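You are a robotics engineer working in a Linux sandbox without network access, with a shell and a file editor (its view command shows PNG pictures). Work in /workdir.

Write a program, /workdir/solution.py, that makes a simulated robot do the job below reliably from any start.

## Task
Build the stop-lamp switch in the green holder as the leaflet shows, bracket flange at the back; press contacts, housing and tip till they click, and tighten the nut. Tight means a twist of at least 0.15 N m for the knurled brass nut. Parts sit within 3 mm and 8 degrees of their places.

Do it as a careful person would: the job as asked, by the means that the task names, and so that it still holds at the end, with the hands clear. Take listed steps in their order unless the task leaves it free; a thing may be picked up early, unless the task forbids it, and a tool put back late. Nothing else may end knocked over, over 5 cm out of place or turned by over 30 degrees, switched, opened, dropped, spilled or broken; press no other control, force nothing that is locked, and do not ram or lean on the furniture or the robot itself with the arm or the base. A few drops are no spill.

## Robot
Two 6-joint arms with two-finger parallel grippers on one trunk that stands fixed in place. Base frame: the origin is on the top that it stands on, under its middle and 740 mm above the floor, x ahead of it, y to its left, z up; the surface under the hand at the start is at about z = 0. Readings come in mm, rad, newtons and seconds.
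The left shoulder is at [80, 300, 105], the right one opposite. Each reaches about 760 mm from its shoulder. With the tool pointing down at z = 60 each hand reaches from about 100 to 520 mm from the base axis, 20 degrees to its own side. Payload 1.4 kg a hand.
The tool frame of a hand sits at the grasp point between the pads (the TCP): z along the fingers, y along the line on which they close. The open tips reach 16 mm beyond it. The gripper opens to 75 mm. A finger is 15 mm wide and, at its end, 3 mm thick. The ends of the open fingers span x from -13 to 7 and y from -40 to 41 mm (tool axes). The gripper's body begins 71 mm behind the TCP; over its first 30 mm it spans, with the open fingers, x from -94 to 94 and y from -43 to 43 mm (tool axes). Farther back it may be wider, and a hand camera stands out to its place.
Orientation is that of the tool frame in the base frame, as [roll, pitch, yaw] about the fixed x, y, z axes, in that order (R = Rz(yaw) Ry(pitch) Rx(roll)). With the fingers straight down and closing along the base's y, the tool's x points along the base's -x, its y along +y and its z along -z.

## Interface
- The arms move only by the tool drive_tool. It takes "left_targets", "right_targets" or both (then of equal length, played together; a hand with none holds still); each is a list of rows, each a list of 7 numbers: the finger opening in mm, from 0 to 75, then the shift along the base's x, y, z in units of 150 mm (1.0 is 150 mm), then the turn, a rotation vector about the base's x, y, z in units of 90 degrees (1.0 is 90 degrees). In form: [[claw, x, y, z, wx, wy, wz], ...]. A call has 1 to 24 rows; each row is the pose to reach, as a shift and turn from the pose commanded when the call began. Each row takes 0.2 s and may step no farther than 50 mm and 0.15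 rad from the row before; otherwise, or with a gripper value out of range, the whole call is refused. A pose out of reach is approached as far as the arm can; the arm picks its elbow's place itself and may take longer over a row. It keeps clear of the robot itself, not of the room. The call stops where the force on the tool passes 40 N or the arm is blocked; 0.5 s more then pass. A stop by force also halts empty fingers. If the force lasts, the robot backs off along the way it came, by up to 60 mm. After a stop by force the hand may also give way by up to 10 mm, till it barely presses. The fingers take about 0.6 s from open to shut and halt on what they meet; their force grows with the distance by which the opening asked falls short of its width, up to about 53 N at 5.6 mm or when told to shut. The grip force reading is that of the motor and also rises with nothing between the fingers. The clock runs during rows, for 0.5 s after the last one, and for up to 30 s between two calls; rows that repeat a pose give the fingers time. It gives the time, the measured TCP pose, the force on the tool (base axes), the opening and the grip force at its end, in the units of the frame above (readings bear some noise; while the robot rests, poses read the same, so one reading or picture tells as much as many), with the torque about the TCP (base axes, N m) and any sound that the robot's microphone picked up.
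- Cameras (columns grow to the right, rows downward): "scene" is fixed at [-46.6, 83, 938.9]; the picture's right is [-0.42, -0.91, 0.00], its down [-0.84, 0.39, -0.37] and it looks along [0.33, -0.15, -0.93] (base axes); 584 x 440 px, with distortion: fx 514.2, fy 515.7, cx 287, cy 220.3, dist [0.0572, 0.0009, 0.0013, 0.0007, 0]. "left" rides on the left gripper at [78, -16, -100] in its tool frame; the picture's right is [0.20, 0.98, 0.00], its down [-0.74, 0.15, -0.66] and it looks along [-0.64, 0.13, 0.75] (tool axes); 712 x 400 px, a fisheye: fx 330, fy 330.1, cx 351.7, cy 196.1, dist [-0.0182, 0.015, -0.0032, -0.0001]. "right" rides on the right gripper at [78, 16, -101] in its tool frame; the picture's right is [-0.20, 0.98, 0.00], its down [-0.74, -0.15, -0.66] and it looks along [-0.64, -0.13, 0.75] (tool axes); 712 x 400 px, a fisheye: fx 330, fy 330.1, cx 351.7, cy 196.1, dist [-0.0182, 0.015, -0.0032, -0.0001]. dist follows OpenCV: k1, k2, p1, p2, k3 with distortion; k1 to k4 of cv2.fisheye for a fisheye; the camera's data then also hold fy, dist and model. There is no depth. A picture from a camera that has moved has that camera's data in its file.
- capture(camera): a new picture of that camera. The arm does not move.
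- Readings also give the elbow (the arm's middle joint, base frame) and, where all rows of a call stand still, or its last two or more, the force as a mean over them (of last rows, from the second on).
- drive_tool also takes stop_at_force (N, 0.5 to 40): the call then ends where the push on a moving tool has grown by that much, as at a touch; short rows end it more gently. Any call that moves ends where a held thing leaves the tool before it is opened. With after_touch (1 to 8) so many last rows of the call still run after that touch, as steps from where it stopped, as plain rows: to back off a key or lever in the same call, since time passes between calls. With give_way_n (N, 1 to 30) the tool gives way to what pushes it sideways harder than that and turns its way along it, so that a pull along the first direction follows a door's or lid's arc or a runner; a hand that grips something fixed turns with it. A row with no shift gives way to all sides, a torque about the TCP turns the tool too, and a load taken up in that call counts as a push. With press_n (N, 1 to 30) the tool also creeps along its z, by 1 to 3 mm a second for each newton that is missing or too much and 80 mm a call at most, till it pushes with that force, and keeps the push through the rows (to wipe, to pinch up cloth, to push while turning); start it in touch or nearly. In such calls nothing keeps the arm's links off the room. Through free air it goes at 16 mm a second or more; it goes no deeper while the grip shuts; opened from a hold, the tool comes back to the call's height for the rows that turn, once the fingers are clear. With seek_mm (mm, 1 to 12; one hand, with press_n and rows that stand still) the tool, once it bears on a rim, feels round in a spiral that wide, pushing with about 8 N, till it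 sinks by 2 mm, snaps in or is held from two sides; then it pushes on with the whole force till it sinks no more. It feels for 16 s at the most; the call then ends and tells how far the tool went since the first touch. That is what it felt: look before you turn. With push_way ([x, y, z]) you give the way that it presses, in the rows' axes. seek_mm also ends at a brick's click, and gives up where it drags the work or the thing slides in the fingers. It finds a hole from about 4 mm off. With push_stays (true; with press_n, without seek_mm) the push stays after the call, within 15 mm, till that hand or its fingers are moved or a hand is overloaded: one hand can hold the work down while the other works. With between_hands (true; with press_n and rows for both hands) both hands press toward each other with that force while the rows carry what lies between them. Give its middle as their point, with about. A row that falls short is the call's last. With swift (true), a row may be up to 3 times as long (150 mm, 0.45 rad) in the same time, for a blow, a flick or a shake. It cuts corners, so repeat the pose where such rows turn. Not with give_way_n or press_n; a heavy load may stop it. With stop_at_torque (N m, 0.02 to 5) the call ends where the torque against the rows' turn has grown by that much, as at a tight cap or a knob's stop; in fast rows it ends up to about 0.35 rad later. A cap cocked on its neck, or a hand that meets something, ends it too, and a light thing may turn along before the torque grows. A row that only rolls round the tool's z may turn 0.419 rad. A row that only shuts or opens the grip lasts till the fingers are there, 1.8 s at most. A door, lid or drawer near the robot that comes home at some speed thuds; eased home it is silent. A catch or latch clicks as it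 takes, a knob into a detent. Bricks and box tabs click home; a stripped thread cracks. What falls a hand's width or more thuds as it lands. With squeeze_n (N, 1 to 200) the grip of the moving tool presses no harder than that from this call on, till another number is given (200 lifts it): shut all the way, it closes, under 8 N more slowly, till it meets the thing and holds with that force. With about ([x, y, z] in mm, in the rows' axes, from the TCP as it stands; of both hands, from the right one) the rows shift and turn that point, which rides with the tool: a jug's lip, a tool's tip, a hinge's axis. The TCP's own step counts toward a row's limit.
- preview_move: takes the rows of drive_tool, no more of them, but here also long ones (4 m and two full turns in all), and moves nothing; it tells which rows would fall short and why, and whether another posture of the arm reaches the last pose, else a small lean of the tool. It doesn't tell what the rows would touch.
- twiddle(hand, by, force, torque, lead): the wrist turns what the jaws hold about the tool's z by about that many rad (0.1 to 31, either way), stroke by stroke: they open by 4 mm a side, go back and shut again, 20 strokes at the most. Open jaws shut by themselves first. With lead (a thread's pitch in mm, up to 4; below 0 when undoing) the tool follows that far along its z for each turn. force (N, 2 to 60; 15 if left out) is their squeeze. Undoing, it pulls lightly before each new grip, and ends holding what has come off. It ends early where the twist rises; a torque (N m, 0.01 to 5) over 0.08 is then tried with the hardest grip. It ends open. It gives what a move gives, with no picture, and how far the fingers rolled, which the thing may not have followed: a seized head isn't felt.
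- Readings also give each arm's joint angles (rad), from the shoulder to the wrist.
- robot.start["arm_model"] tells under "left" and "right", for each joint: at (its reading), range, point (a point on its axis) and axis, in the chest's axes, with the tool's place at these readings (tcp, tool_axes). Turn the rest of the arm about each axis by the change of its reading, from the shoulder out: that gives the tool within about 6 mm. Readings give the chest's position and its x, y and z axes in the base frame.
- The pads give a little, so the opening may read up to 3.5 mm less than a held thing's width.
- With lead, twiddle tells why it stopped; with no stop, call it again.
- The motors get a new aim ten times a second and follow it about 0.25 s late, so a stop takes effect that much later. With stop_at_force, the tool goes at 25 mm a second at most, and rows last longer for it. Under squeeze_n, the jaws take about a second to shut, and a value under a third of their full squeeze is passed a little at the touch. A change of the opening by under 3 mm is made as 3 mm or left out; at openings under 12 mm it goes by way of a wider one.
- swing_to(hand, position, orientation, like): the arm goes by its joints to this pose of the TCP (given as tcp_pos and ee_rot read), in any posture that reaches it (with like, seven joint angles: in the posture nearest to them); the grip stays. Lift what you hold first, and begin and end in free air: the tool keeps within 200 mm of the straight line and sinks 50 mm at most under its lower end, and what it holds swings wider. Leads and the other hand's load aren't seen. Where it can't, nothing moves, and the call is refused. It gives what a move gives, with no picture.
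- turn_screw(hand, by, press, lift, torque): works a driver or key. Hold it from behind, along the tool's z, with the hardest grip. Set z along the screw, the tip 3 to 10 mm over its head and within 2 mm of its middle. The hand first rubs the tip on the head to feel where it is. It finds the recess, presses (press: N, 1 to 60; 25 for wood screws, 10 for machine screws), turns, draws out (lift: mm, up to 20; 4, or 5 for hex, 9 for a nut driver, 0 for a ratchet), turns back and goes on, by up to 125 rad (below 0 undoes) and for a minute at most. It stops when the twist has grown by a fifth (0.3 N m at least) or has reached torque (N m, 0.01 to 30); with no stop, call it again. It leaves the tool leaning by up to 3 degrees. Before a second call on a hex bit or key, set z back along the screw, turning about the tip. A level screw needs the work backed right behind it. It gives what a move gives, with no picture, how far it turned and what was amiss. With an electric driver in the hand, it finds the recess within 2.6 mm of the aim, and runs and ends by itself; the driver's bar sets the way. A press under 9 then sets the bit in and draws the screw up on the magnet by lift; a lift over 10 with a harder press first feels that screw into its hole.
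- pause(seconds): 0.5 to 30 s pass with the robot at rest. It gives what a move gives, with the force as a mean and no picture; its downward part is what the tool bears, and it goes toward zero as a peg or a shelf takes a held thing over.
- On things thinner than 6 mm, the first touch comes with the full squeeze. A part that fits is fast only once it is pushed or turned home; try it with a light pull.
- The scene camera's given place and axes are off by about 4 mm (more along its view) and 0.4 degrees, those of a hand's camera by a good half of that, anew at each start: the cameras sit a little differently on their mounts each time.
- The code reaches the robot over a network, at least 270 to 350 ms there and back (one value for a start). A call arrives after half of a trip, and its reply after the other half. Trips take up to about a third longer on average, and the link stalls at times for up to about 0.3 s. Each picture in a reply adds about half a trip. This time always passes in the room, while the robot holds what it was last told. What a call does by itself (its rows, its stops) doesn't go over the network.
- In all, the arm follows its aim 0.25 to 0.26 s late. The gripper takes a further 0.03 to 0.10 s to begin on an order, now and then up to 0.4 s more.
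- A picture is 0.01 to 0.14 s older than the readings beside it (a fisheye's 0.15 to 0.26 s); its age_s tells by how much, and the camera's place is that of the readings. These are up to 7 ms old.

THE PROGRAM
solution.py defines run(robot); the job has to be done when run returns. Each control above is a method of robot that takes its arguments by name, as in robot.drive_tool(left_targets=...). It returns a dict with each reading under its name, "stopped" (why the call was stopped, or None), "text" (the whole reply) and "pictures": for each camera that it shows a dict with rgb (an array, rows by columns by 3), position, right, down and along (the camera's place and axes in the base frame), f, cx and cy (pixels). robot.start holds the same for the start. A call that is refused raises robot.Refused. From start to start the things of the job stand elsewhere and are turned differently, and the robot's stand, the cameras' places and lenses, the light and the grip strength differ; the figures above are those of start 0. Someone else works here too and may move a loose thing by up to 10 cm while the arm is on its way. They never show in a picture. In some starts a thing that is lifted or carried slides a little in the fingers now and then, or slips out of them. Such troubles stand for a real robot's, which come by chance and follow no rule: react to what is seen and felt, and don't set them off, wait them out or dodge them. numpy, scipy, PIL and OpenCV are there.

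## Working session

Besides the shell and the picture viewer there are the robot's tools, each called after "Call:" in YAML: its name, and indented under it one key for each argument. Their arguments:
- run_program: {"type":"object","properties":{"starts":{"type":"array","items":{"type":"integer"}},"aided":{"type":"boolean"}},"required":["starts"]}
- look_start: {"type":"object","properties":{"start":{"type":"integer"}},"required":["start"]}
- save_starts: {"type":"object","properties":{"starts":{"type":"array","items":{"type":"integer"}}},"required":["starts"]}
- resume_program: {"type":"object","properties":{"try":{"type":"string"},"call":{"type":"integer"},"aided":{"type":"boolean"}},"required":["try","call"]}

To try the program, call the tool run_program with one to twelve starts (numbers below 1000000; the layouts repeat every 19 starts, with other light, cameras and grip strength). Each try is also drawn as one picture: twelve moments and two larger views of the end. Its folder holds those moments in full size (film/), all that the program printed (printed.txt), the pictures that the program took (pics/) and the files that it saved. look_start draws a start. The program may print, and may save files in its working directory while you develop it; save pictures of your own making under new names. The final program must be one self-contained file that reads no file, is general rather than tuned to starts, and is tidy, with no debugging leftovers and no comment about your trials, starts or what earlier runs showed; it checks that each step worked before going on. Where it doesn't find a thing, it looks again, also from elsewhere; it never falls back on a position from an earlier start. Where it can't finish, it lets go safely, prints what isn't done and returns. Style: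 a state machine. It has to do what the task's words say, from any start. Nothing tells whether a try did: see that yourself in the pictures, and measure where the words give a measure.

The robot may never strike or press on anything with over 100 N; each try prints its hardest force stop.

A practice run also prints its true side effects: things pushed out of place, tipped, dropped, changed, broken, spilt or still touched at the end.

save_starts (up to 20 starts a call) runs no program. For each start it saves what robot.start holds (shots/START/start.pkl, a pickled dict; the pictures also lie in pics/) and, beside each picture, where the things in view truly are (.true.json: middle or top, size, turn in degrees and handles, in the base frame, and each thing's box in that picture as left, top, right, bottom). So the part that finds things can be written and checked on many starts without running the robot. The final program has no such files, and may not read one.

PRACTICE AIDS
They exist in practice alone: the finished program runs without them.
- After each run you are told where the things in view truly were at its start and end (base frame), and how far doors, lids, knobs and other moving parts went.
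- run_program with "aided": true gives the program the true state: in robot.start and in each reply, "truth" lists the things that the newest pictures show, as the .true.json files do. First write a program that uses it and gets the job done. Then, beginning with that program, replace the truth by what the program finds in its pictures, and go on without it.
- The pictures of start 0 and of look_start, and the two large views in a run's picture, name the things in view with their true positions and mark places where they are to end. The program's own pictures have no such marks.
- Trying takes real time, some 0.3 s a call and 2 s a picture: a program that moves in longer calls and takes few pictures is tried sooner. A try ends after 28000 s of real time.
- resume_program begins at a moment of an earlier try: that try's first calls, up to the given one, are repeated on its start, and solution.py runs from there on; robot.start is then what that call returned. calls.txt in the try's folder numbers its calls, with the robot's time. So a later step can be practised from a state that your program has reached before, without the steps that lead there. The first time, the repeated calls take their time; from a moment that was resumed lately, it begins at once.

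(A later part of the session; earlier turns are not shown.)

```bash
cd /workdir && cat src/i_job.py
```

```text
# ---------------------------------------------------------------------------- the leaflet

class Step:
    """One part of the leaflet: its seat on its host and the gates that it passes on the way there.

    A gate is a height on the part's axis and a point of another thing that it has to meet.
    It is passed once the part has gone on by the entry.
    """

    def __init__(self, name, kind, host, seat, gates, drop=0.0, push=0.0, squeeze=40, yaw=0.0, entry=3.0):
        self.name, self.kind, self.host, self.seat, self.gates = name, KINDS[kind], host, seat, gates
        self.drop, self.push, self.squeeze, self.yaw, self.entry = drop, push, squeeze, yaw, entry


PLUNGER_TOP, NECK_TOP = ("plunger", (0, 0, 41)), ("housing", (0, 0, 51))
STEPS = [
    Step("base", "base", "holder", (0, 0, 11), [(0, "holder", (0, 0, 23))]),
    Step("right contact", "contact", "base", (0, -9, 4.2), [(0, "base", (0, -9, 18.2))], push=28, squeeze=50),
    Step("left contact", "contact", "base", (0, 9, 4.2), [(0, "base", (0, 9, 18.2))], push=28, squeeze=50),
    Step("spring", "spring", "base", (0, 0, 18.2), [(0, "base", (0, 0, 28))], drop=4.5),
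    Step("slider", "slider", "base", (0, 0, 27.6), [(0, "base", (0, 0, 32.1))], drop=1.0),
    Step("plunger", "plunger", "slider", (0, 0, 9.4), [(0, "slider", (0, 0, 15.9))]),
    Step("housing", "housing", "base", (0, 0, 14), [(0, *PLUNGER_TOP), (33, *PLUNGER_TOP), (0, "base", (0, 0, 18.2))],
         push=28, squeeze=50),
    Step("bracket", "bracket", "housing", (0, 0, 34.9), [(0, *PLUNGER_TOP), (0, *NECK_TOP)], drop=1.5,
         yaw=2.5 * DEG),
    Step("washer", "washer", "housing", (0, 0, 36.9), [(0, *PLUNGER_TOP), (0, *NECK_TOP)], drop=6),
    Step("nut", "nut", "housing", (0, 0, 43.9), [(0, *PLUNGER_TOP), (0, *NECK_TOP)]),
    Step("tip", "tip", "plunger", (0, 0, 34), [(0, *PLUNGER_TOP)], push=28, entry=0.2)]
NUT_DOWN, NUT_TWIST, NUT_OPENING, STROKE = 38.9, 0.2, 33.0, 120 * DEG
SEARCH_ORDER = ["housing", "tip", "base", "right contact", "left contact", "slider", "bracket", "nut",
                "plunger", "spring", "washer"]


# ---------------------------------------------------------------------------- the job

class Job:
    """The state machine. Each state is a method that returns the next state."""

    MOST_TRIES = 12

    def __init__(self, robot):
        self.bench = Bench(robot)
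        self.todo, self.done = list(STEPS), []
        self.tries = self.jams = self.misses = 0
        self.hold = self.goal = None
        self.leads = {step.name: [] for step in STEPS}
        self.views, self.twists, self.heights = [], [], []
        self.surveyed = self.watching = self.threaded = self.clicked = False

    def run(self, state=None):
        state = state or self.set_up
        while state is not None:
            checkpoint(self, state)  # dev
            try:
                state = state()
            except Exception as trouble:
                print(f"{self.step.name if self.todo else 'end'}: {trouble}")
                note("TROUBLE", Dev.state, trouble if isinstance(trouble, (Stopped, Trouble)) else traceback.format_exc())  # dev
                state = None if state == self.park else self.park if state == self.give_up else self.again(self.recover)
        print("Not done: " + ", ".join(step.name for step in self.todo) if self.todo else "The switch is built.")

    def again(self, state, share=1.0):
        """The state in which to try once more, as long as the step has tries left."""
        self.tries += share
        return state if self.tries < self.MOST_TRIES else self.give_up

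    @property
    def step(self):
        return self.todo[0]

    # ------------------------------------------------------------------------ states

    def set_up(self):
        """Finds the cameras' seats, the holder and the arms' errors, and looks over the table."""
        bench = self.bench
        if not self.tries:
            fit_mounts(bench)
        above = bench.look_from_above()
        places = holder_candidates(above)
        if not places:
            raise Trouble("the holder doesn't show")
        bench.put("holder", HOLDER, places[self.tries // 2 % len(places)][1])
        self.map_floor([above, View(bench.robot.start["pictures"]["scene"])])
        self.views = []
        for arm in (bench.left, bench.right):
            arm.sightings = []
            views = calibrate(bench, arm)
            if len(views) < 4:
                raise Trouble("the hand cameras don't find the holder")
            self.map_floor(views)
            self.views += views + list(sweep(bench, arm))
            if arm is bench.left:
                bench.go(arm, bench.parking(arm))
        return self.survey

    def survey(self):
        """Finds the fixtures and the parts in the pictures taken so far."""
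        bench, views = self.bench, self.views
        self.map_floor(views)
        for name in ("rack", "stand"):
            place = locate_fixture(bench, views, name)
            if place is not None:
                bench.put(name, KINDS[name].shape, place)
        for view in views:
            if not view.registered and not register(bench, view):
                view.pose = view.arm.true.forward(view.joints)[0] @ view.arm.mount
        for step in sorted(STEPS, key=lambda step: SEARCH_ORDER.index(step.name)):
            found = locate(bench, views, step.kind, step.name, step.kind.rests[:1])
            for rank, (score, place) in enumerate(found[:3]):
                centre, leads = carry(place, step.kind.centre), self.leads[step.name]
                if score > (0.55 if rank else 0.3) and all(norm(centre - lead) > 40 for lead in leads):
                    leads.append(centre)
            if found and found[0][0] > 0.62:
                bench.put(step.name, step.kind.shape, found[0][1])
        self.map_floor([])
        self.views, bench.ceiling, self.surveyed = [], 45, True
        return self.next_part

    def next_part(self):
        self.tries = self.jams = self.misses = 0
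        self.hold = self.goal = None
        self.threaded = self.clicked = False
        self.bench.shunned, self.bench.ruled_out = [], []
        return self.find if self.todo else self.park

    def find(self):
        """Makes sure that the step's part has a known pose."""
        bench, step = self.bench, self.step
        if step.name not in bench.things:
            place = search(bench, step.kind, step.name, self.leads[step.name], self.review)
            if place is None:
                self.tries += self.MOST_TRIES // 2
                raise Trouble("it is nowhere to be seen")
            bench.put(step.name, step.kind.shape, place)
            bench.floor.explain(step.kind.shape, place)
            self.map_floor([])
        return self.plan

    def plan(self):
        """Chooses the hand, the grip and whether the part has to be put down on the way."""
        bench, step = self.bench, self.step
        place, seat = bench.things[step.name][1], self.seat_site()
        lift = max(26, seat.lift) if norm((place - seat.place)[:2, 3]) < 15 else 26
        way = best_way(bench, seat, source=Site(step.name, step.kind, place, lift))
        self.hold, self.goal, self.jams = *(way[:2] if way else (None, None)), 0
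        return self.take if way else self.shove

    def shove(self):
        """Pushes a part that no grip fits over the table to where there is more room."""
        bench, step = self.bench, self.step
        place, way = bench.things[step.name][1], way_to_shove(bench, step.name, step.kind)
        if way is None:
            raise Trouble("no grip fits")
        arm, tool, shift = way
        note("shove", arm.side, show_pose(bench, tool), shift)  # dev
        arm.grip = 0.0
        self.approach(arm, tool, 25)
        tool = shifted(tool, carry(self.sight(arm), step.kind.centre) - carry(place, step.kind.centre))
        arm.settle(shifted(tool, 18 * Z), 1.5)
        arm.lower(tool, TIP * Z, 12, -8, 1.5, 0.35, slack=3.2)
        tool = shifted(tool, (arm.tool[2, 3] - tool[2, 3]) * Z)
        if carry(tool, FINGER_ENDS)[:, 2].min() < bench.support(carry(place, step.kind.centre)) + 6:
            tool = shifted(tool, min(3, 0.25 * np.ptp(carry(place, step.kind.corners)[:, 2]) - 0.6) * Z)
            for share in (0, 0.5, 1, 0.85):
                arm.glide(shifted(tool, share * shift), 0.0)
        self.withdraw(arm, 15)
        self.forget_part(carry(place, step.kind.centre) + 0.8 * shift)
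        return self.again(self.find)

    def take(self):
        """Brings the open fingers round the part, with a new look at each height."""
        bench, step, hold, arm = self.bench, self.step, self.hold, self.hold.arm
        arm.grip = hold.opening
        self.approach(arm, hold.tool, hold.site.lift)
        heights = carry(hold.place, step.kind.corners)[:, 2]
        gaps = {lift: bench.finger_gap(shifted(hold.tool, lift * Z), hold.opening, (step.name,))
                for lift in (-1.5, *range(6, 34, 3))}
        hover = 1.4 * (gaps[-1.5] < 0 and np.ptp(heights) < 3)
        narrows = max([0] + [lift + 2 for lift, apart in gaps.items() if apart < 4.5 and lift > 0])
        above = max(narrows, heights.max() + 5 - carry(hold.tool, FINGER_ENDS)[:, 2].min())
        for lift in (above, hover + 1, hover):
            place = self.sight(arm)
            tool = place @ hold.twin @ hold.grip.pose
            if norm(gap(tool, hold.tool) * [1, 1, 1, 25, 25, 25]) > 6:
                self.withdraw(arm)
                return self.again(self.plan)
            if lift == hover + 1 and narrows:
                arm.settle(shifted(tool, above * Z), 0.8)
                if not arm.lower(tool, TIP * Z, above - 3, lift + 2, 3, 0.35, slack=3.2):
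                    raise Trouble("a finger meets something beside it")
            miss = arm.settle(shifted(tool, lift * Z), 1.6 if lift > hover else 0.7)
            note("take", round(lift, 1), show(gap(shifted(tool, lift * Z), arm.tool)))  # dev
            if miss[2] < -3 and self.headroom(arm.tool) > 6:
                raise Trouble("the fingers can't get down beside it")
        if norm(miss) > 1.5:
            miss = self.dip(shifted(tool, hover * Z))
        lowest = shifted(tool, (1 - self.headroom(tool)) * Z)
        doubtful = self.misses and not hover and bench.finger_gap(lowest, hold.opening) > 0.5
        if (miss[2] < -1.5 or doubtful) and self.headroom(tool) > -1 and carry(lowest, HAND_ENDS)[:, 2].min() > 8:
            self.feel_ground(lowest)
            miss = self.dip(shifted(tool, hover * Z))
        if miss[2] < -1.5 or norm(miss) > 3:
            raise Trouble("the fingers can't get down beside it")
        if hover:
            arm.lower(tool, TIP * Z, -0.6, -4, 0.8)
            note("touch", show(gap(tool, arm.tool)), arm.force)  # dev
        return self.grasp

    def grasp(self):
        """Shuts the fingers on the part, gently at first, lifts it and looks how it sits."""
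        bench, step, hold, arm = self.bench, self.step, self.hold, self.hold.arm
        place, width = bench.things[step.name][1] @ hold.twin, hold.grip.width
        for squeeze in (4, step.squeeze):
            arm.set_grip(0, squeeze_n=squeeze)
        note("shut", arm.opening, width, arm.reply[arm.side + "_gripper_force"])  # dev
        centre = carry(place, step.kind.centre)
        if not min(width - 3.6, 0.8 * width) < arm.opening < width + 1.5:
            bench.ruled_out += [centre] * (arm.opening < 1 and self.misses > 1)
            self.misses += 1
            raise Trouble("the fingers didn't close on it as planned")
        seat = inverse(arm.tool) @ place
        aside = carry(seat, carry(hold.grip.pose, 12 * Z))[1]
        bench.held[arm.side] = (step.kind.shape, shifted(seat, -aside * Y))
        self.forget_part()
        top = shifted(arm.tool, hold.site.lift * Z)
        sunk = bench.support(centre) - carry(place, step.kind.corners)[:, 2].min()
        if sunk > 3 and not arm.draw(sunk):
            raise Trouble("it doesn't come out")
        arm.glide(top)
        self.weigh(arm, [bench.look(arm)])
        return self.carry

    def carry(self):
        """Keeps to the plan if the hand has about the grip that was planned; else plans anew."""
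        bench, arm = self.bench, self.hold.arm
        grip = self.grip()
        if self.goal is None or not grip.near(self.goal.grip):
            way = best_way(bench, self.seat_site(), arm=arm, grip=grip, toll=4 * self.jams)
            if way is None:
                return self.let_fall
            self.goal = way[0]
        self.hold = self.goal
        note("carry", show_hold(bench, self.hold))  # dev
        return self.align if self.hold.site.final else self.put_down

    def put_down(self):
        """Sets the part on the table, to be taken anew."""
        bench, hold, arm = self.bench, self.hold, self.hold.arm
        self.approach(arm, hold.tool, hold.site.lift)
        self.weigh(arm, [bench.look(arm)])
        self.move_part(shifted(hold.place, 6 * Z))
        self.sink(hold.place, 4, hold.drop or -3, 1.2, 0.3)
        self.let_go(hold.place)
        if hold.site.tips_to:
            self.forget_part()
        return self.again(self.find, 0.5)

    def let_fall(self):
        """Lets a part that can't be set down slide from the fingers just over the table."""
        bench, step, arm = self.bench, self.step, self.hold.arm
        spot = next(free_spots(bench, step.name, step.kind, arm))
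        tool = pose(spot, arm.attitude(spot, 0, 15 * DEG))
        points = np.vstack([FINGER_ENDS, carry(bench.held[arm.side][1], step.kind.corners)])
        tool = shifted(tool, (2 - carry(tool, points)[:, 2].min()) * Z)
        self.approach(arm, tool, 30)
        arm.glide(shifted(tool, 6 * Z), 0.9)
        arm.glide(tool)
        arm.set_grip(arm.opening + 14)
        self.forget_part(carry(tool, TIP * Z))
        del bench.held[arm.side]
        self.withdraw(arm, 15)
        return self.again(self.find)

    def align(self):
        """Brings the part over its seat and the left camera beside it, and measures the grip."""
        bench, step, hold = self.bench, self.step, self.hold
        self.approach(bench.right, hold.tool, hold.site.lift)
        busy = [bench.right.reach(shifted(hold.tool, lift * Z)) for lift in (hold.site.lift, 0)] + [bench.right.joints]
        path = way_to_watch(bench, step.kind.shape, shifted(hold.place, hold.site.lift * Z), busy)
        self.watching = path is not None
        if path:
            bench.left.travel(path)
        self.observe()
        if not self.grip().near(hold.grip):
            return self.again(self.carry, 0.5)
        self.move_part(shifted(self.gates()[0][1], 9 * Z), 0.9)
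        return self.insert

    def insert(self):
        """Leads the part through its gates, with a new look and a new try where it stalls."""
        step, hold = self.step, self.hold
        index, stalls, hold.arm.sounds = 0, 0, ""
        while index < len(step.gates):
            rise, place = self.gates()[index]
< truncated lines 298-431 >
... self.reach_nut
        self.forget_part()
        return self.audit

    def audit(self):
        """Looks at the holder: the part may be in it, and loose parts that have left it go back on the list."""
        views = self.look_at_holder()
        if self.hold and self.in_place(self.step, views, least=0.42, sure=self.clicked):
            return self.reach_nut if self.step.name == "nut" else self.tick_off
        while self.done and views and self.step.name not in self.bench.things:
            step = STEPS[len(self.done) - 1]
            if step.push or step.name == "nut" or self.in_place(step, views):
                break
            self.todo.insert(0, step)
            self.done.pop()
        return self.find

    def give_up(self):
        """Lets go of what a hand still holds."""
        if self.hold and self.hold.arm.side in self.bench.held:
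            self.withdraw(self.hold.arm)
            self.let_fall()
        return self.park

    def park(self):
        """Takes both hands away."""
        bench = self.bench
        for arm in (bench.left, bench.right):
            if self.surveyed:
                self.withdraw(arm)
                bench.go(arm, bench.parking(arm))
        return None

    # ------------------------------------------------------------------------ looking

    def map_floor(self, views):
        bench = self.bench
        for view in views:
            bench.floor.carve(view)
        for thing in bench.things.values():
            bench.floor.explain(*thing)
        bench.floor.update(bench.holder[0, 3] + 50)

    def forget_part(self, point=None, step=None):
        """Drops the known pose of a step's part, but keeps in mind where to look for it."""
        step = step or self.step
        if step.name in self.bench.things:
            self.leads[step.name][:1] = [carry(self.bench.things.pop(step.name)[1], step.kind.centre)]
        if point is not None:
            self.leads[step.name][:1] = [point]

    def review(self, view):
        """Follows or forgets the parts on the table, near the missing one, that have left their places."""
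        bench = self.bench
        for step, lead in itertools.product(self.todo[1:], self.leads[self.step.name][:1]):
            if step.name not in bench.things:
                continue
            kind, place = step.kind, bench.things[step.name][1]
            centre = carry(place, kind.centre)
            if norm(centre - lead) > 80 or bench.support(centre) > 1 or view_merit(view, kind, centre) < 0.8:
                continue
            if Finder(bench, view, kind, step.name, centre, 3).refind(place)[0] < 0.25:
                self.forget_part(step=step)
                for score, place in locate(bench, [view], kind, step.name, kind.rests)[:1]:
                    if score > 0.6:
                        bench.put(step.name, kind.shape, place)
                note("review", step.name, step.name in bench.things and show_pose(bench, place))  # dev

    def sight(self, arm):
        """The pose of the step's part in a new picture; it has to lie about where it lay.

        Its height is known better than the hand's, so a difference in height goes to the hand.
        """
        bench, step, kind = self.bench, self.step, self.step.kind
        view, old = bench.look(arm), bench.things[step.name][1]
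        register(bench, view)
        centre = carry(old, kind.centre)
        finder = Finder(bench, view, kind, step.name, centre, 8)
        remote = min(norm(centre - place[:3, 3]) for _, place in bench.fixtures()) if view.registered else np.inf
        slack, found = [2, 2, np.clip(0.009 * remote, 0.4, 1.4)], []
        for start in [old] + [old @ double for double in kind.doubles]:
            firmness = stiffness(slack, kind.play(start, 0.012), pivot=centre - start[:3, 3])
            place = hunt([view], kind, start, firmness, finder.others).pose
            found.append((finder.marked(place) - 4 * bool(found), place))
        place = max(found, key=lambda f: f[0])[1]
        score, moved = finder.score(place), carry(place, kind.centre) - centre
        note("sight", round(score, 2), [round(f[0]) for f in found] * bool(kind.doubles), view.registered, show(gap(place, old)))  # dev
        snap(self, [view], [(step.kind.shape, place)])  # dev
        if score < np.interp(norm(moved), (2, 4.5), (0.28, 0.45)):
            raise Trouble("it isn't where it was")
        arm.correct(-moved[2] * Z)
        bench.put(step.name, kind.shape, shifted(place, -moved[2] * Z))
        return bench.things[step.name][1]

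    def gripping(self, arm):
        return arm.opening > max(1.0, 0.3 * self.hold.grip.width)

    def grip(self):
        """The grip that the hand has, as last measured."""
        return Grip(inverse(self.bench.held[self.hold.arm.side][1]), self.hold.grip.width)

    def weigh(self, arm, views):
        """Measures how the part sits in the fingers."""
        bench, step = self.bench, self.step
        if not self.gripping(arm):
            raise Trouble("it has left the fingers")
        tool, place = arm.tool, arm.tool @ bench.held[arm.side][1]
        pivot, others = carry(tool, (TIP - 3) * Z) - place[:3, 3], bench.near(place[:3, 3], 150)
        fits, roll = [], 0.12 if step.kind.shape.sheets else 0.045
        for slack in (0.7 * len(views), 3, 5):
            firmness = stiffness([slack, 0.6, slack], [roll, 0.05 * slack, roll], tool[:3, :3], pivot)
            fits.append(hunt(views, step.kind, place, firmness, others))
            fit = fits[-1]; note("weigh", len(views), round(fit.agreement, 2), round(fit.colour, 2), fit.count, show(gap(inverse(tool) @ fit.pose, inverse(tool) @ place)), arm.opening)  # dev
            if fits[-1].agreement > 0.55:
                break
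        most = max(1, *(fit.count for fit in fits))
        fit = max(fits, key=lambda fit: fit.agreement * (fit.count / most) ** 0.3 - 0.06 * fits.index(fit))
        snap(self, views, [(step.kind.shape, fit.pose)])  # dev
        if fit.agreement > 0.3:
            bench.held[arm.side] = (step.kind.shape, inverse(tool) @ fit.pose)

    def watch(self):
        """Pictures of the holder from the right hand and, if it is there, from the left."""
        bench, views = self.bench, []
        for arm in (bench.right, bench.left)[:1 + self.watching]:
            view = bench.look(arm)
            if register(bench, view, ("holder",)) or arm is bench.right:
                views.append(view)
        return views

    def observe(self):
        """Measures the held part and the parts that it has to meet."""
        bench, step = self.bench, self.step
        views = self.watch()
        for name in sorted({step.host} | {gate[1] for gate in step.gates}):
            if name != "holder":
                shape, place = bench.things[name]
                others = bench.near(place[:3, 3], 90, (name,)) + bench.loads()
                fit = fit_thing(views, shape, place, stiffness([0.4, 0.4, 0.2], 0.01), others, NARROW)
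                note("host", name, round(fit.agreement, 2), fit.count, show(gap(fit.pose, place)))  # dev
                bench.put(name, shape, fit.pose)
        self.weigh(bench.right, views)

    def look_at_holder(self):
        self.watching = False
        return list(look_round(self.bench, carry(self.bench.holder, 35 * Z), 190, int(self.tries)))

    def in_place(self, step, views, sure=False, least=0.3):
        """Measures a part at its seat; whether it sits there. It stays known if it shows just above."""
        bench, seat = self.bench, self.seat(step)
        firmness = stiffness([1, 1, 2.5], [0.05, 0.05, 0.05 if step.kind.fold else 0.002])
        self.forget_part(step=step)
        for rise in (0, 6):
            fit = hunt(views, step.kind, shifted(seat, rise * Z), firmness, bench.near(seat[:3, 3], 60, (step.name,)))
            note("check", step.name, round(fit.agreement, 2), round(fit.colour, 2), fit.count, show(gap(fit.pose, seat)), show_pose(bench, fit.pose))  # dev
            snap(self, views, [(step.kind.shape, fit.pose)])  # dev
            off = np.abs(gap(fit.pose, seat))
            near = norm(off[:2]) < 2.5 and off[2] < (1.5 if step.push else 3) and off[3:].max() < 9 * DEG
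            sits = near and fit.agreement > 0.35 and fit.colour > least
            if sits or sure or (fit.agreement > 0.55 and fit.colour > 0.45):
                bench.put(step.name, step.kind.shape, seat if sure and not sits else fit.pose)
                return sits or sure
        return False

    # ------------------------------------------------------------------------ where the part belongs

    def seat(self, step=None):
        """The pose in which a step's part belongs, on its host as that stands."""
        things, step = self.bench.things, step or self.step
        frame = things["housing" if "housing" in self.done else "base" if self.done else "holder"][1]
        yaw = heading(self.bench.holder[:3, 0])
        yaw += wrap(heading(frame[:3, 0]) - yaw, np.pi)
        return pose(self.point_of(step.host, step.seat), turn(Z * (yaw + step.yaw)))

    def point_of(self, name, point):
        return carry(self.bench.things[name][1], point)

    def gates(self):
        """For each gate, how far above the seat the part meets it, and the part's pose there."""
        seat, result = self.seat(), []
        for height, name, point in self.step.gates:
            place = pose(self.point_of(name, point) - height * Z, seat[:3, :3])
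            result.append((place[2, 3] - seat[2, 3], place @ self.hold.twin))
        return result

    def seat_site(self):
        step, seat = self.step, self.seat()
        rise = self.point_of(*step.gates[0][1:])[2] - seat[2, 3]
        return Site(step.name, step.kind, seat, rise + 9, step.drop, final=True, lean_cost=3 if step.push else 1.5)

    # ------------------------------------------------------------------------ the nut

    def nut_tool(self, angle):
        """The tool's pose on the nut, an angle into a stroke."""
        place, arm = self.bench.things["nut"][1], self.bench.right
        yaw = heading(place[:3, 3] - arm.base) + STROKE / 2 - angle
        return pose(place[:3, 3] + (TIP + 2.5) * Z, turn(Z * yaw) @ FINGERS_DOWN)

    def grip_nut(self, squeeze):
        arm = self.bench.right
        arm.glide(self.nut_tool(-0.04), 0.7)
        arm.settle(self.nut_tool(0), 1.3)
        arm.set_grip(0, squeeze_n=squeeze)

    def nut_height(self):
        """Measures how high the nut stands on the housing."""
        bench, kind = self.bench, self.step.kind
        views, old = self.watch(), bench.things["nut"][1]
        fit = hunt(views, kind, old, stiffness([0.3, 0.3, 1.2], [0.02, 0.02, 0.002]), bench.near(old[:3, 3], 60, ("nut",)))
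        height = carry(inverse(bench.things["housing"][1]), fit.pose[:3, 3])[2]
        snap(self, views, [(kind.shape, fit.pose)])  # dev
        bench.put("nut", kind.shape, pose(self.point_of("housing", height * Z), old[:3, :3]))
        return height

    # ------------------------------------------------------------------------ moving

    def part(self):
        arm = self.hold.arm
        return arm.tool @ self.bench.held[arm.side][1]

    def approach(self, arm, tool, lift):
        """Goes through free air to a posture well above a pose of the tool."""
        goal = self.bench.over(arm, shifted(tool, lift * Z))
        if goal is None or not self.bench.go(arm, goal):
            raise Trouble("the way there is blocked")

    def withdraw(self, arm, least=0):
        """Lifts the hand straight up, clear of what stands round it; False if what it holds is stuck."""
        bench = self.bench
        ends = carry(arm.tool, FINGER_ENDS)
        if arm.side in bench.held:
            shape, seat = bench.held[arm.side]
            ends = np.vstack([ends, carry(arm.tool @ seat, shape.skin(3))])
        tops = [carry(place, np.vstack(shape.corners))[:, 2].max()
                for shape, place in bench.near(ends.mean(axis=0), 25, ("mast",))]
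        rise = max(least, max([bench.ceiling] + tops) + 12 - ends[:, 2].min())
        top = shifted(arm.tool, rise * Z)
        if arm.side in bench.held and bench.distance(ends) < 1.5 and not arm.draw(min(rise, 14)):
            return False
        arm.glide(top)
        return True

    def dip(self, tool):
        """Comes down to a pose once more; gives the miss."""
        self.hold.arm.settle(shifted(tool, 4 * Z), 1.5)
        return self.hold.arm.settle(tool)

    def headroom(self, tool):
        """How high the open fingers are above what the part lies on."""
        ends = np.vstack([carry(tool @ place, FINGER.corners[0]) for place in finger_places(self.hold.opening)])
        return ends[:, 2].min() - self.bench.support(carry(self.hold.place, self.step.kind.centre))

    def feel_ground(self, lowest):
        """Learns how far the part truly is from the camera by a touch on what it lies on."""
        arm = self.hold.arm
        if not arm.lower(lowest, TIP * Z, min(5, arm.tool[2, 3] - lowest[2, 3] - 2), -7, 1.2, slack=3.2):
            ray = carry(self.hold.place, self.step.kind.centre) - carry(arm.tool, arm.mount[:3, 3])
            note("ground", self.headroom(arm.tool), arm.force)  # dev
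            if -3 < self.headroom(arm.tool) < 6.5:
                aside = ray[:2] * -ray[2] / (ray[2] ** 2 + 0.15 * ray[:2] @ ray[:2])
                arm.correct(np.r_[aside, -1] * (self.headroom(arm.tool) + 0.2))

    def rise(self):
        """How far the held part is above its seat."""
        return self.part()[2, 3] - self.seat()[2, 3]

    def move_part(self, place, trust=0.6):
        arm = self.hold.arm
        arm.glide(place @ inverse(self.bench.held[arm.side][1]), trust)
        moved(place, self.part(), arm.force)  # dev

    def sink(self, place, first, last, stride, trust=0.0):
        """Lowers the part from one height above a pose to another; False where something holds it up."""
        arm = self.hold.arm
        seat = self.bench.held[arm.side][1]
        return arm.lower(place @ inverse(seat), seat[:3, 3], first, last, stride, trust)

    def wriggle(self, place):
        """Stirs a stuck part under a light push; the pose above which it slipped on down, or None."""
        height, swing = self.part()[2, 3] - place[2, 3], 0.25 / self.step.kind.shape.high[:2].max()
        for index, share in enumerate((1, 2, 0, -1, -2, 0)):
            stirred = nudged(place, np.r_[0.7 * np.cos(2.1 * index), 0.7 * np.sin(2.1 * index), 0, 0, 0, share * swing])
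            self.move_part(shifted(stirred, (height - 2.4) * Z), 0.0)
            if self.part()[2, 3] - place[2, 3] < height - 1.3:
                return stirred
        return None

    def let_go(self, place):
        bench, arm = self.bench, self.hold.arm
        arm.set_grip(self.hold.opening)
        del bench.held[arm.side]
        bench.put(self.step.name, self.step.kind.shape, place)
        self.withdraw(arm, 15)


def run(robot):
    Job(robot).run()
```

```bash
cd /workdir && sed -n 295,435p src/i_job.py
```

```text
        index, stalls, hold.arm.sounds = 0, 0, ""
        while index < len(step.gates):
            rise, place = self.gates()[index]
            if self.rise() > rise + 2 or stalls:
                if self.rise() > rise + 6.5 and index:
                    self.sink(place, self.rise() - rise - 2.5, 4, 2.5)
                self.move_part(shifted(place, 4 * Z))
                self.observe()
                rise, place = self.gates()[index]
                place = shifted(place, 0.7 * (stalls > 1) * turn(Z * (2.1 * stalls + self.jams)) @ X)
            depth = min(step.entry + 1.5, rise - hold.drop)
            if self.sink(place, min(3, self.rise() - rise - 1), -depth, 1.1, 0.35) or self.rise() < rise - step.entry:
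                index, stalls = index + 1, 0
            else:
                stalls += 1
                note("stall", index, round(self.rise() - rise, 1))  # dev
                if stalls > 4:
                    raise Trouble("it jams at the entry")
        place = self.seat() @ hold.twin
        enough = max(6.3, 7.7 - step.entry) if step.push else max(hold.drop + 2.2, rise - 6)
        for _ in range(3):
            self.sink(place, self.rise() - 2, hold.drop or -2.5, 1.8)
            note("sunk to", show(gap(self.part(), self.seat() @ hold.twin)))  # dev
            place = None if self.rise() < enough else self.wriggle(place)
            if place is None:
                break
        if self.rise() > enough:
            raise Trouble("it stops short of its seat")
        return self.press if step.push else self.release

    def press(self):
        """Pushes harder and harder, following the part as it gives, till it clicks."""
        step, arm = self.step, self.bench.right
        rest, start, joints = arm.command, arm.tool, arm.joints
        for force in np.arange(4, step.push + 1, 4):
            if "snap" in arm.sounds:
                break
            advance = np.clip(start[2, 3] - arm.tool[2, 3] - 1, 0, 9)
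            command = rest + arm.true.solve(shifted(start, -advance * Z), joints) - joints + arm.load(-force * Z)
            arm.send([(arm.command + command) / 2, command, command, command])
            note("press", force, arm.force, show(gap(self.part(), self.seat() @ self.hold.twin)))  # dev
        self.clicked = "snap" in arm.sounds
        rest = rest + arm.true.solve(shifted(start, min(0, arm.tool[2, 3] - start[2, 3] + 1) * Z), joints) - joints
        arm.send([rest + share * (arm.command - rest) for share in (0.75, 0.5, 0.25, 0, 0)])
        if not self.clicked and self.rise() > 0.7:
            raise Trouble("it doesn't click")
        return self.release

    def release(self):
        self.let_go(self.seat())
        return self.check

    def check(self):
        """Looks whether the part sits in its place, from two more sides if that isn't clear."""
        step = self.step
        if not (self.in_place(step, self.watch(), sure=self.clicked) or self.in_place(step, self.look_at_holder())):
            raise Trouble("it doesn't sit in its place")
        return self.reach_nut if step.name == "nut" else self.tick_off

    def reach_nut(self):
        """Sets the open fingers round the nut."""
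        bench, arm = self.bench, self.bench.right
        self.threaded, self.watching, arm.grip = True, False, NUT_OPENING
        bench.go(bench.left, bench.parking(bench.left), 8)
        self.approach(arm, self.nut_tool(0), 14)
        self.nut_height()
        arm.settle(shifted(self.nut_tool(0), 11 * Z), 1.3)
        self.twists, self.heights = [], []
        return self.run_down

    def run_down(self):
        """One stroke with a grip so light that the fingers slip when the nut is down."""
        arm = self.bench.right
        self.grip_nut(10)
        arm.glide(shifted(self.nut_tool(STROKE), -0.6 * Z), 0.0)
        self.twists.append(arm.twist)
        arm.set_grip(NUT_OPENING)
        self.heights.append(self.nut_height())
        note("stroke", round(self.heights[-1], 2), self.twists[-1])  # dev
        down = sum(height < NUT_DOWN + 0.6 for height in self.heights)
        if len(self.heights) > 11 and np.mean(self.heights[-7:-3]) - 0.5 < np.mean(self.heights[-3:]) < NUT_DOWN + 2.2:
            down = 3
        if down > 2 or (down and self.twists[-1] > np.median(self.twists) + 0.08):
            return self.tighten
        if len(self.heights) > 24:
            raise Trouble("it doesn't run down the thread")
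        return self.run_down

    def tighten(self):
        """Turns on in small steps with a firm grip, till the twist stays well over that of the free nut."""
        arm, free = self.bench.right, np.median(self.twists)
        self.grip_nut(50)
        for angle in np.arange(2, 110, 2) * DEG:
            arm.glide(self.nut_tool(angle), 0.0)
            twists = [arm.twist - free]
            while twists[0] > 1.3 * NUT_TWIST and len(twists) < 5:
                arm.send([arm.command] * 2)
                twists.append(arm.twist - free)
            note("tighten", round(angle / DEG), free, np.array(twists), show(gap(arm.tool, self.nut_tool(angle))))  # dev
            if len(twists) > 2 and np.mean(twists[2:]) > NUT_TWIST:
                arm.set_grip(NUT_OPENING)
                self.withdraw(arm, 15)
                print(f"nut: tightened with {np.mean(twists[2:]):.2f} N m")
                if self.nut_height() > NUT_DOWN + 2.5:
                    raise Trouble("it is tight but not down")
                return self.tick_off
        arm.set_grip(NUT_OPENING)
        return self.run_down

    def tick_off(self):
        self.done.append(self.todo.pop(0).name)
        return self.next_part

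    def recover(self):
        """Gets the hands clear and goes on from what is then known."""
        bench = self.bench
        if not self.surveyed:
            for arm in (bench.right, bench.left):
                arm.travel([bench.parking(arm)])
            return self.set_up
        arm = self.hold.arm if self.hold else min((bench.right, bench.left), key=lambda arm: arm.tool[2, 3])
        if self.hold and not self.threaded:
            bench.shunned.append(self.hold.tool)
        if arm.side in bench.held and self.gripping(arm):
            if self.withdraw(arm):
                self.jams += 1
                self.goal = self.goal if self.jams < 2 else None
                return self.carry
            if self.hold.site.final and self.rise() < 2:
                return self.release
        if arm.side in bench.held:
            self.forget_part(carry(self.part(), self.step.kind.centre))
            del bench.held[arm.side]
        arm.set_grip(max(arm.grip, arm.opening + 5, self.hold.opening if self.hold else 0))
        self.withdraw(arm)
        if self.threaded:
            return self.reach_nut
        self.forget_part()
        return self.audit

    def audit(self):
```

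```bash
cd /workdir && cat src/g_plan.py src/h_setup.py
```

```text
# ---------------------------------------------------------------------------- choosing grips

FINGER_MARKS = [(6, 3, TIP), (1, 3, TIP), (TIP_BACK, 3, TIP), (6, 4.5, 4), (-13, 3.5, 7), (-22, 4, -2), (6, 6.5, -10)]
STOPOVER_COST = 5.0


class Site:
    """A pose in which a part is taken or left, the lift above it and how far it may fall.

    A part that is left on an edge tips over into another site.
    """

    def __init__(self, name, kind, place, lift, drop=0.0, final=False, lean_cost=1.0, margin=3, tips_to=None):
        self.name, self.kind, self.place, self.tips_to = name, kind, place, tips_to
        self.lift, self.drop, self.final, self.lean_cost, self.margin = lift, drop, final, lean_cost, margin
        self.toll = 0 if final else STOPOVER_COST
        if tips_to:
            self.toll += 1.5 + 3 * norm(gap(place, tips_to.place)[3:])

    def holds(self, bench, arm, grips, takes):
        """The holds that pass the quick tests; takes tells whether for taking, for leaving or for both."""
        poses = np.array([grip.pose for grip in grips])
        widths = np.array([grip.width for grip in grips])
        result = []
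        for place in self.kind.variants(self.place):
            tools, rooms = place @ poses, {}
            ends = (tools[:, 2, :3] @ FINGER_ENDS.T).min(axis=1) + tools[:, 2, 3]
            ends = ends - np.abs(tools[:, 2, 1]) * (widths / 2 + 2) + self.drop
            hand = (tools[:, 2, :3] @ HAND_ENDS.T).min(axis=1) + tools[:, 2, 3]
            upright = np.flatnonzero((tools[:, 2, 2] < -0.48) & (np.abs(tools[:, 2, 1]) < 0.5)
                                     & (ends > -0.3) & (hand > self.margin))
            for index, doubt in zip(upright, self.crowding(bench, tools[upright], widths[upright])):
                tool = tools[index]
                attitude = (self, arm, *tool[:3, :2].round(2).ravel())
                if attitude not in rooms:
                    rooms[attitude] = min(arm.true.room(arm.true.guess(shifted(tool, lift * Z)) - arm.true.errors[:6])
                                          for lift in (0, self.lift))
                if rooms[attitude] > 0.01:
                    lean = np.arccos(min(1, -tool[2, 2])) / (25 * DEG)
                    cost = self.lean_cost * lean ** 2 + 6 * max(0, 0.16 - rooms[attitude]) + 2 * abs(tool[2, 1])
                    result += [Hold(attitude, grips[index], place, taking, cost, doubt) for taking in takes]
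        return result

    def crowding(self, bench, tools, widths):
        """A quick guess of what the things round the site add to the cost of each pose of the tool."""
        marks = np.array([(x, side * y, z) for x, y, z in FINGER_MARKS for side in (-1, 1)])
        local = marks + np.sign(marks * Y) * (widths[:, None, None] / 2 + 3)
        points = local @ tools[:, :3, :3].transpose(0, 2, 1) + tools[:, None, :3, 3] + (4 + self.drop) * Z
        gaps = np.full(len(tools), 8.0)
        for shape, place in bench.near(self.place[:3, 3], self.kind.size / 2 + 40, (self.name,)):
            apart = shape.distance(carry(inverse(place), points.reshape(-1, 3)))
            gaps = np.minimum(gaps, apart.reshape(-1, len(marks)).min(axis=1))
        return 0.6 * (4 - gaps).clip(0) + 4 * (gaps < -1)


class Hold:
    """One grip on a part at one site, to take it or to leave it there, and what that costs."""

    __slots__ = "attitude grip place taking site arm cost doubt checked opening drop".split()

    def __init__(self, attitude, grip, place, taking, cost, doubt):
        self.attitude, self.grip, self.place, self.taking = attitude, grip, place, taking
        self.site, self.arm = attitude[:2]
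        self.cost = cost + (grip.cost if taking else self.site.toll)
        self.doubt, self.checked, self.opening, self.drop = doubt, False, grip.width + 8, 0.0

    @property
    def tool(self):
        return self.place @ self.grip.pose

    @property
    def twin(self):
        return inverse(self.site.place) @ self.place

    def check(self, bench):
        """Adds what tight room costs; infinite where the hand doesn't fit."""
        site, tool = self.site, self.tool
        self.checked, plain, self.cost = True, self.cost, np.inf
        body = bench.hand_room(self.arm, tool, site.lift, site.name, site.margin)
        if body < site.margin:
            return
        shunned = sum(norm(gap(other, tool) * [1, 1, 1, 25, 25, 25]) < 14 for other in bench.shunned)
        self.cost = plain + 2.5 * shunned ** 2 + 0.15 * max(0, 15 - body) + self.fit_fingers(bench)

    def fit_fingers(self, bench):
        """Chooses the opening and the drop; gives what the lack of room round the fingers costs."""
        site, width, skip = self.site, self.grip.width, (self.site.name,)
        if self.taking and bench.finger_gap(self.tool, width + 1.5, things=[(site.kind.shape, self.place)]) < 0:
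            return np.inf
        flat = np.ptp(carry(self.place, site.kind.corners)[:, 2]) < 3
        spares, best = (9, 6, 4.5) if self.taking or site.tips_to else (5, 3.6), np.inf
        drops = np.linspace(0, site.drop, 4) if site.drop and not self.taking else [0]
        for spare, drop in itertools.product(spares, drops):
            extra = 0.25 * (spares[0] - spare) + 0.2 * drop
            if extra >= best:
                continue
            tool = shifted(self.tool, drop * Z)
            near = min(bench.finger_gap(tool, opening, skip) for opening in (width, width + spare))
            if near < (-0.3 if flat else 0.4):
                continue
            aside = min(bench.finger_gap(shifted(tool, lift * Z), width + spare, skip) for lift in (3, 8, 16))
            tips = np.vstack([carry(tool @ place, FINGER.skin(7)) for place in finger_places(width + spare)])
            unknown = bench.floor.distance(tips).min()
            extra += 0.4 * max(0, 1.5 - near) + 0.6 * max(0, 4 - aside) + 0.5 * max(0, 5 - unknown)
            if aside > 0.4 and unknown > -3 and extra < best:
                best, self.opening, self.drop = extra, width + spare, drop
        return best


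def cheapest_chain(bench, holds, start, seat):
    """About the cheapest chain of holds from a site, or from a hand's grip, to the seat; and its cost.

    Holds are checked only as a chain needs them. One that disappoints casts doubt on those of its attitude.
    """
    nodes, attitudes = {seat: 0, start: 1}, {}
    links = [(hold.site.tips_to or hold.site, (hold.arm, hold.grip))[::1 if hold.taking else -1] for hold in holds]
    tails, heads = np.int32([[nodes.setdefault(node, len(nodes)) for node in link] for link in links]).reshape(-1, 2).T
    groups = np.array([attitudes.setdefault(hold.attitude, len(attitudes)) for hold in holds])
    unchecked = np.array([not hold.checked for hold in holds])
    costs = np.array([hold.cost + hold.doubt * (not hold.checked) for hold in holds])
    for checks in range(900):
        weights, ahead = costs + unchecked * (0.4 + 0.012 * checks), np.r_[0, np.full(len(nodes) - 1, np.inf)]
        for _ in range(8):
            np.minimum.at(ahead, tails, weights + ahead[heads])
        if np.isinf(ahead[1]):
            break
        chain = []
        while not chain or heads[chain[-1]]:
            node = heads[chain[-1]] if chain else 1
            chain.append(np.where(tails == node, weights + ahead[heads], np.inf).argmin())
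        if not unchecked[chain].any():
            return [holds[index] for index in chain], costs[chain].sum()
        for index in chain[-1:] + chain:
            if unchecked[index]:
                holds[index].check(bench)
                surprise = holds[index].cost - costs[index]
                costs[index], unchecked[index] = holds[index].cost, False
                costs[unchecked & (groups == groups[index])] += np.clip(0.3 * surprise, 0, 0.7)
                if np.isinf(surprise):
                    break
    return None, np.inf


def spot_cost(bench, name, kind, arm, spot):
    """How poor a place on the table is for a hand to leave a part for the right hand."""
    radius = norm((spot - bench.right.base)[:2])
    room = bench.room(np.array([spot + 3 * Z]), (name,), 110) - kind.size / 2
    stretch = max(0, norm((spot - arm.base)[:2]) - 380)
    tight = 3 * max(0, 45 - room) + 0.7 * max(0, 90 - room) + 1000 * (room < 15)
    return tight + 0.6 * abs(radius - 255) + stretch + 0.15 * norm(spot - bench.holder[:3, 3])


def free_spots(bench, name, kind, arm):
    """Yields bare places on the table, well apart, where this hand may leave a part for the right hand."""
    spots = sorted((np.array([x, y, 0.0]) for x in range(120, 420, 12) for y in range(-400, 200, 12)),
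                   key=functools.partial(spot_cost, bench, name, kind, arm))
    while spots:
        yield spots[0]
        spots = [spot for spot in spots if norm(spot - spots[0]) > 85]


def stopovers(bench, seat, arm):
    """Yields groups of sites where a part may be left on its way, the likeliest first.

    A sheet may also lie on the rack with its head over the edge, where a hand can lean farther.
    """
    name, kind = seat.name, seat.kind
    rests = [rest for rest in kind.rests if kind.steadiness(rest) > 0.41]
    if kind.shape.sheets and "rack" in bench.things:
        rack, head = bench.things["rack"][1], heading(rests[0][:3, 2])
        edges = [(side * 11, y, np.pi * (side < 0)) for side in (-1, 1) for y in (-40, -20, 0, 20, 40)]
        edges += [(0, side * 52.4, side * np.pi / 2) for side in (-1, 1)]
        places = [rack @ pose((x, y, RACK.high[2]), turn(Z * (yaw - head))) @ rests[0] for x, y, yaw in edges]
        yield [Site(name, kind, place, 30, margin=6) for place in places
               if bench.distance(carry(place, kind.shape.skin(2)) + 5 * Z, (name,)) > 4]
    for spot in itertools.islice(free_spots(bench, name, kind, arm), 5):
        frames = [(rest, pose(spot, turn(Z * yaw))) for rest in rests for yaw in kind.yaws(rest)[::2]]
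        sites = [Site(name, kind, frame @ rest, 30, drop=1.0, margin=6) for rest, frame in frames]
        yield sites
        yield [Site(name, kind, frame @ tilted, 30, drop=5.0, margin=6, tips_to=site)
               for site, (rest, frame) in zip(sites, frames) for tilted in kind.tilts(rest)]


def best_way(bench, seat, source=None, arm=None, grip=None, toll=0.0):
    """The holds that bring a part to its seat, from a site or from a hand's grip; or None.

    Stopovers are added till the way is cheap enough. The toll is for keeping the grip to the end.
    """
    grips, arms = seat.kind.grips, (bench.right, bench.left)
    firm = [grip for grip in grips if grip.cost < FERRY_COST]
    takes = [hold for hand in arms if source for hold in source.holds(bench, hand, grips, [True])]
    if source:
        start, arm = source, arms[bool(source.place[1, 3] > bench.holder[1, 3] + 60)]
        holds = seat.holds(bench, bench.right, firm, [False]) + takes
    else:
        start, holds = (arm, grip), seat.holds(bench, arm, [grip], [False]) if arm is bench.right else []
        for hold in holds:
            hold.cost += toll
    way, cost = cheapest_chain(bench, holds, start, seat)
    if cost > STOPOVER_COST + 3 and not source:
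        holds += seat.holds(bench, bench.right, firm, [False])
    for count, sites in enumerate(stopovers(bench, seat, arm) if cost > STOPOVER_COST + 3 else ()):
        for site, hand in itertools.product(sites, arms):
            if norm((site.place[:3, 3] - hand.base)[:2]) < 500:
                holds += site.holds(bench, hand, grips, [False] if site.tips_to else [True, False])
                holds += site.holds(bench, hand, [grip], [False]) if hand is arm and not source else []
        way, cost = min((way, cost), cheapest_chain(bench, holds, start, seat), key=lambda found: found[1])
        if cost < 14 + 9 * count or len(holds) > 250000 or (source and all(np.isinf(hold.cost) for hold in takes)):
            break
    note("way", round(cost, 1), len(holds), sum(h.checked for h in holds), *[show_hold(bench, hold) for hold in way or []])  # dev
    return way


def way_to_shove(bench, name, kind):
    """An arm, a pose of its shut fingers beside a part and a shift that pushes the part to a better place; or None."""
    place = bench.things[name][1]
    skin, centre = carry(place, kind.shape.skin(3)) + Z, carry(place, kind.centre)
    level, hemmed = bench.support(centre), min(0.5, bench.distance(skin, (name,)) - 1)
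    shifts = [length * turn(Z * angle) @ X for angle in np.arange(0, 360, 22.5) * DEG for length in (25, 45)]
    shifts = [shift for shift in shifts
              if all(bench.distance(skin + share * shift, (name,)) > hemmed for share in (0.2, 0.45, 0.7, 1))]
    shifts.sort(key=lambda shift: spot_cost(bench, name, kind, bench.right, (centre + shift) * [1, 1, 0]))
    angles = sorted(itertools.product(np.arange(-90, 91, 45), np.arange(-30, 46, 15), np.arange(-45, 46, 15)),
                    key=lambda a: np.hypot(a[1], a[2]) + 0.05 * abs(a[0]))
    arms = sorted((bench.right, bench.left), key=lambda arm: abs(norm((centre - arm.base)[:2]) - 300))
    for shift, angle, arm in itertools.product(shifts, angles, arms):
        tool = pose(rotation=arm.attitude(centre, *np.array(angle) * DEG))
        ends, way = carry(tool, FINGER_ENDS), unit(shift)
        behind = ((centre - skin) @ way).max() + 10
        tool = shifted(tool, (centre - behind * way - carry(tool, TIP * Z)) * [1, 1, 0] + (level + 2 - ends[:, 2].min()) * Z)
        tools = [shifted(tool, share * (shift + 6 * way)) for share in (0, 1, 0.5)]
        if (carry(tool, HAND_ENDS)[:, 2].min() > level + 10
                and all(bench.hand_room(arm, at, 25, name, 6) >= 6 for at in tools[:2])
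                and all(bench.finger_gap(shifted(tool, lift * Z), 0) > 1.8 for lift in (0, 8, 16))
                and all(bench.finger_gap(at, 0, (name,)) > 1.8 for at in tools[1:])):
            return arm, tool, shift + 6 * way
    return None


def way_to_watch(bench, shape, place, busy):
    """Waypoints to where the left camera sees a part and the holder from the side, or None."""
    arm, target = bench.left, carry(place, np.vstack(shape.corners).mean(axis=0))
    right_tool = bench.right.true.forward(busy[0])[0]
    right_eye = carry(right_tool, bench.right.mount[:3, 3])
    covers = bench.right.solids(right_tool) + bench.near(target, 200)
    lowest = carry(place, shape.skin(3))
    lowest = lowest[lowest[:, 2] < lowest[:, 2].min() + 14]
    marks = carry(bench.holder, HOLDER.points[HOLDER.points[:, 2] > 7][::12]) + 0.5 * Z

    def merit(eye):
        shares = []
        for points in (lowest, marks):
            hidden = np.zeros(len(points), bool)
            for thing, at in covers:
                hidden |= thing.hides(carry(inverse(at), points), carry(inverse(at), eye), -0.3)
            shares.append(1 - hidden.mean())
        across = np.sin(angle_between(eye - target, right_eye - target))
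        return shares[0] * min(1, 2 * shares[1]) * across * (200 / norm(eye - target)) ** 0.7

    def framed(camera):
        seen = unit(carry(inverse(camera), [target, bench.holder[:3, 3] + 15 * Z]))
        aside = np.abs(seen[:, 0])
        return ((aside < 0.68) & (seen[:, 1] > -0.42) & (seen[:, 1] < np.minimum(0.3, 0.8 * aside - 0.08))
                & (seen[:, 2] > 0)).all()

    def free(joints):
        return all(bench.arm_gap(arm, joints, other) > 9 for other in busy) and bench.clearance(arm, joints) > 8

    toward = heading(arm.base - target)
    eyes = [target + distance * np.array([np.cos(toward + a) * np.cos(e), np.sin(toward + a) * np.cos(e), np.sin(e)])
            for distance in (200, 230, 260, 300) for a in np.arange(-40, 41, 13) * DEG
            for e in np.array([13, 21, 30, 40]) * DEG]
    camera = arm.tool @ arm.mount
    staying = merit(camera[:3, 3]) if framed(camera) and free(arm.joints) else 0
    for value, eye in sorted(((merit(eye), eye) for eye in eyes), key=lambda e: -e[0]):
        if staying > 0.8 * value:
            break
        options = []
        for lean, spin in itertools.product(np.arange(2, 80, 9) * DEG, np.arange(-100, 101, 25) * DEG):
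            rotation = arm.attitude(eye, spin, lean)
            tool = pose(eye - rotation @ arm.mount[:3, 3], rotation)
            tips = carry(tool, TIP * Z)
            if tips[2] > bench.ceiling + 12 and tips[1] > target[1] + 35 and framed(tool @ arm.mount):
                options.append((-norm((tips - right_tool[:3, 3])[:2]), tool))
        for _, tool in sorted(options, key=lambda option: option[0])[:4]:
            joints = arm.reach(tool)
            path = bench.route(arm, joints, 7) if joints is not None and free(joints) else None
            if path is not None:
                return path
    return [] if staying else None


# ---------------------------------------------------------------------------- looking about

class Trouble(Exception):
    """A step could not be done."""


CALIBRATION_LOOKS = [(255, 0, 0, 0, 0), (230, 50, 0, 0, 0.3), (200, 95, 0, 0, 0), (205, 20, 20, 5, -0.4),
                     (205, -45, 0, 0, -0.3), (200, -95, 0, 0, 0), (205, -20, -18, 5, 0.4), (200, 0, 0, 22, 0)]


def fit_mounts(bench):
    """Draws both hands back and finds their cameras' seats from the open and the narrow fingers."""
    for arm in (bench.right, bench.left):
        views = [(View(bench.robot.start["pictures"][arm.side]), arm.opening)]
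        arm.grip = 14.0
        arm.travel([bench.parking(arm)])
        views.append((arm.look(), arm.opening))
        score = arm.fit_mount(views)
        note(arm.side, "mount", round(score, 2), arm.mount[:3, 3].round(2))  # dev


def calibrate(bench, arm):
    """Looks at the holder from many postures to learn the arm's errors; gives the pictures."""
    views = []
    for distance, spin, tilt, lean, aside in CALIBRATION_LOOKS:
        goal = bench.outlook(arm, carry(bench.holder, 15 * Z), distance, spin * DEG * arm.sign,
                             tilt * DEG, lean * DEG, (aside, -0.22, 1))
        if goal is not None and bench.go(arm, goal):
            view = bench.look(arm)
            if (len(arm.sightings) > 3 and register(bench, view)) or register(bench, view, rough=True):
                views.append(view)
    return views


def look_at(bench, arm, target, distance, spins, sights):
    """A picture of a place on the table, or None if the hand can't get a view of it."""
    for sight, spin in itertools.product(sights, spins):
        goal = bench.outlook(arm, target, distance, spin * DEG * arm.sign, sight=sight)
        if goal is not None and bench.go(arm, goal):
            view = bench.look(arm)
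            register(bench, view)
            return view
    return None


def sweep(bench, arm, shift=0):
    """Yields pictures of the arm's half of the table."""
    for index, y in enumerate((-270, -140, -10) if arm is bench.right else (120, 250)):
        for x in (130, 260, 390)[::1 if index % 2 == 0 else -1]:
            target = np.array([x + shift, bench.holder[1, 3] + y - shift, 0])
            target[0] = max(target[0], arm.base[0] + np.sqrt(max(0, 160 ** 2 - (target[1] - arm.base[1]) ** 2)))
            spins = (60, 100, 0, -60) if x < 200 else (0, 50, -50, 100)
            view = look_at(bench, arm, target, 225, spins[::-1] if shift else spins, [(0, -0.17, 1)])
            if view is not None:
                yield view


def look_round(bench, point, distance, turned=0):
    """Yields pictures of a place from two sides, taken by the hand that is better placed for it."""
    arms = sorted((bench.right, bench.left), key=lambda arm: norm(point - arm.base) - 90 * arm.sign)
    for side in (1, -1):
        spins = side * np.roll((45, 80, 15, 120), -turned)
        for sights, arm in itertools.product(([(0, -0.3, 1)], [(0.55, -0.1, 1), (-0.55, -0.1, 1)]), arms):
            view = look_at(bench, arm, point, distance, spins, sights)
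            if view is not None:
                yield view
                break


def inspect(bench, kind, name, place, view, turned):
    """Looks closely at what may be a part in a view, however it lies; its score and its pose."""
    point = carry(place, kind.centre)
    views = (list(look_round(bench, point, 185, turned)) + [view])[:2]
    found = [sighting(bench, views, kind, name, point, lambda finder: finder.best(kind.rests))]
    found += [at_home(bench, views, kind, name, home) for home in homes(bench, kind)
              if norm(carry(home, kind.centre) - point) < 15]
    score, place = max(found, key=lambda f: f[0])
    if len(views) == 2 and 0.2 < score < 0.75 and bench.distance(carry(place, kind.corners), (name,)) < 8:
        tilted_score, tilted = leaning(bench, views, kind, name, carry(place, kind.centre))
        note("leaning", round(score, 2), round(tilted_score, 2), show_pose(bench, tilted))  # dev
        if tilted_score > score + 0.09:
            score, place = tilted_score - 0.03, tilted
    note("inspect", name, round(score, 2), place is not None and show_pose(bench, place))  # dev
    if place is not None: snap(Dev.job, views, [(kind.shape, place)])  # dev
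    return score, place


def search(bench, kind, name, leads, review):
    """Looks for a part at some leads and round the first, then all over the table; its pose, or None.

    Each picture is first given to review. The longer the search lasts, the less clear a sighting has to be.
    """
    right, left = bench.right, bench.left
    right.grip = left.grip = 14.0
    beside = [lead + way for lead in leads[:1] for way in (70 * X, -70 * X, 70 * Y, -70 * Y)]
    rounds = [look_round(bench, spot * [1, 1, 0], 250) for spot in leads + beside]
    sweeps = [sweep(bench, arm, shift) for shift in (0, 50) for arm in (right, left)]
    inspected, best = 3 * bench.ruled_out, (0.0, None)
    for count, view in enumerate(itertools.chain(*rounds[:-2], *sweeps[:2], *rounds[-2:], *sweeps[2:])):
        review(view)
        for score, place in locate(bench, [view], kind, name, kind.rests)[:3]:
            centre = carry(place, kind.centre)
            expected = any(norm(centre - lead) < 15 for lead in leads[:1])
            visits = sum(norm(centre - other) < 12 for other in inspected)
            if score > (0.56 + 0.06 * visits if visits else 0.28 if expected else 0.42):
                inspected.append(centre)
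                score, place = inspect(bench, kind, name, place, view, visits)
                best = max(best, (score + 0.08 * expected, place), key=lambda found: found[0])
                if best[0] > 0.6:
                    break
        if best[0] > max(0.45, 0.6 - 0.007 * count):
            return best[1]
    return None
```

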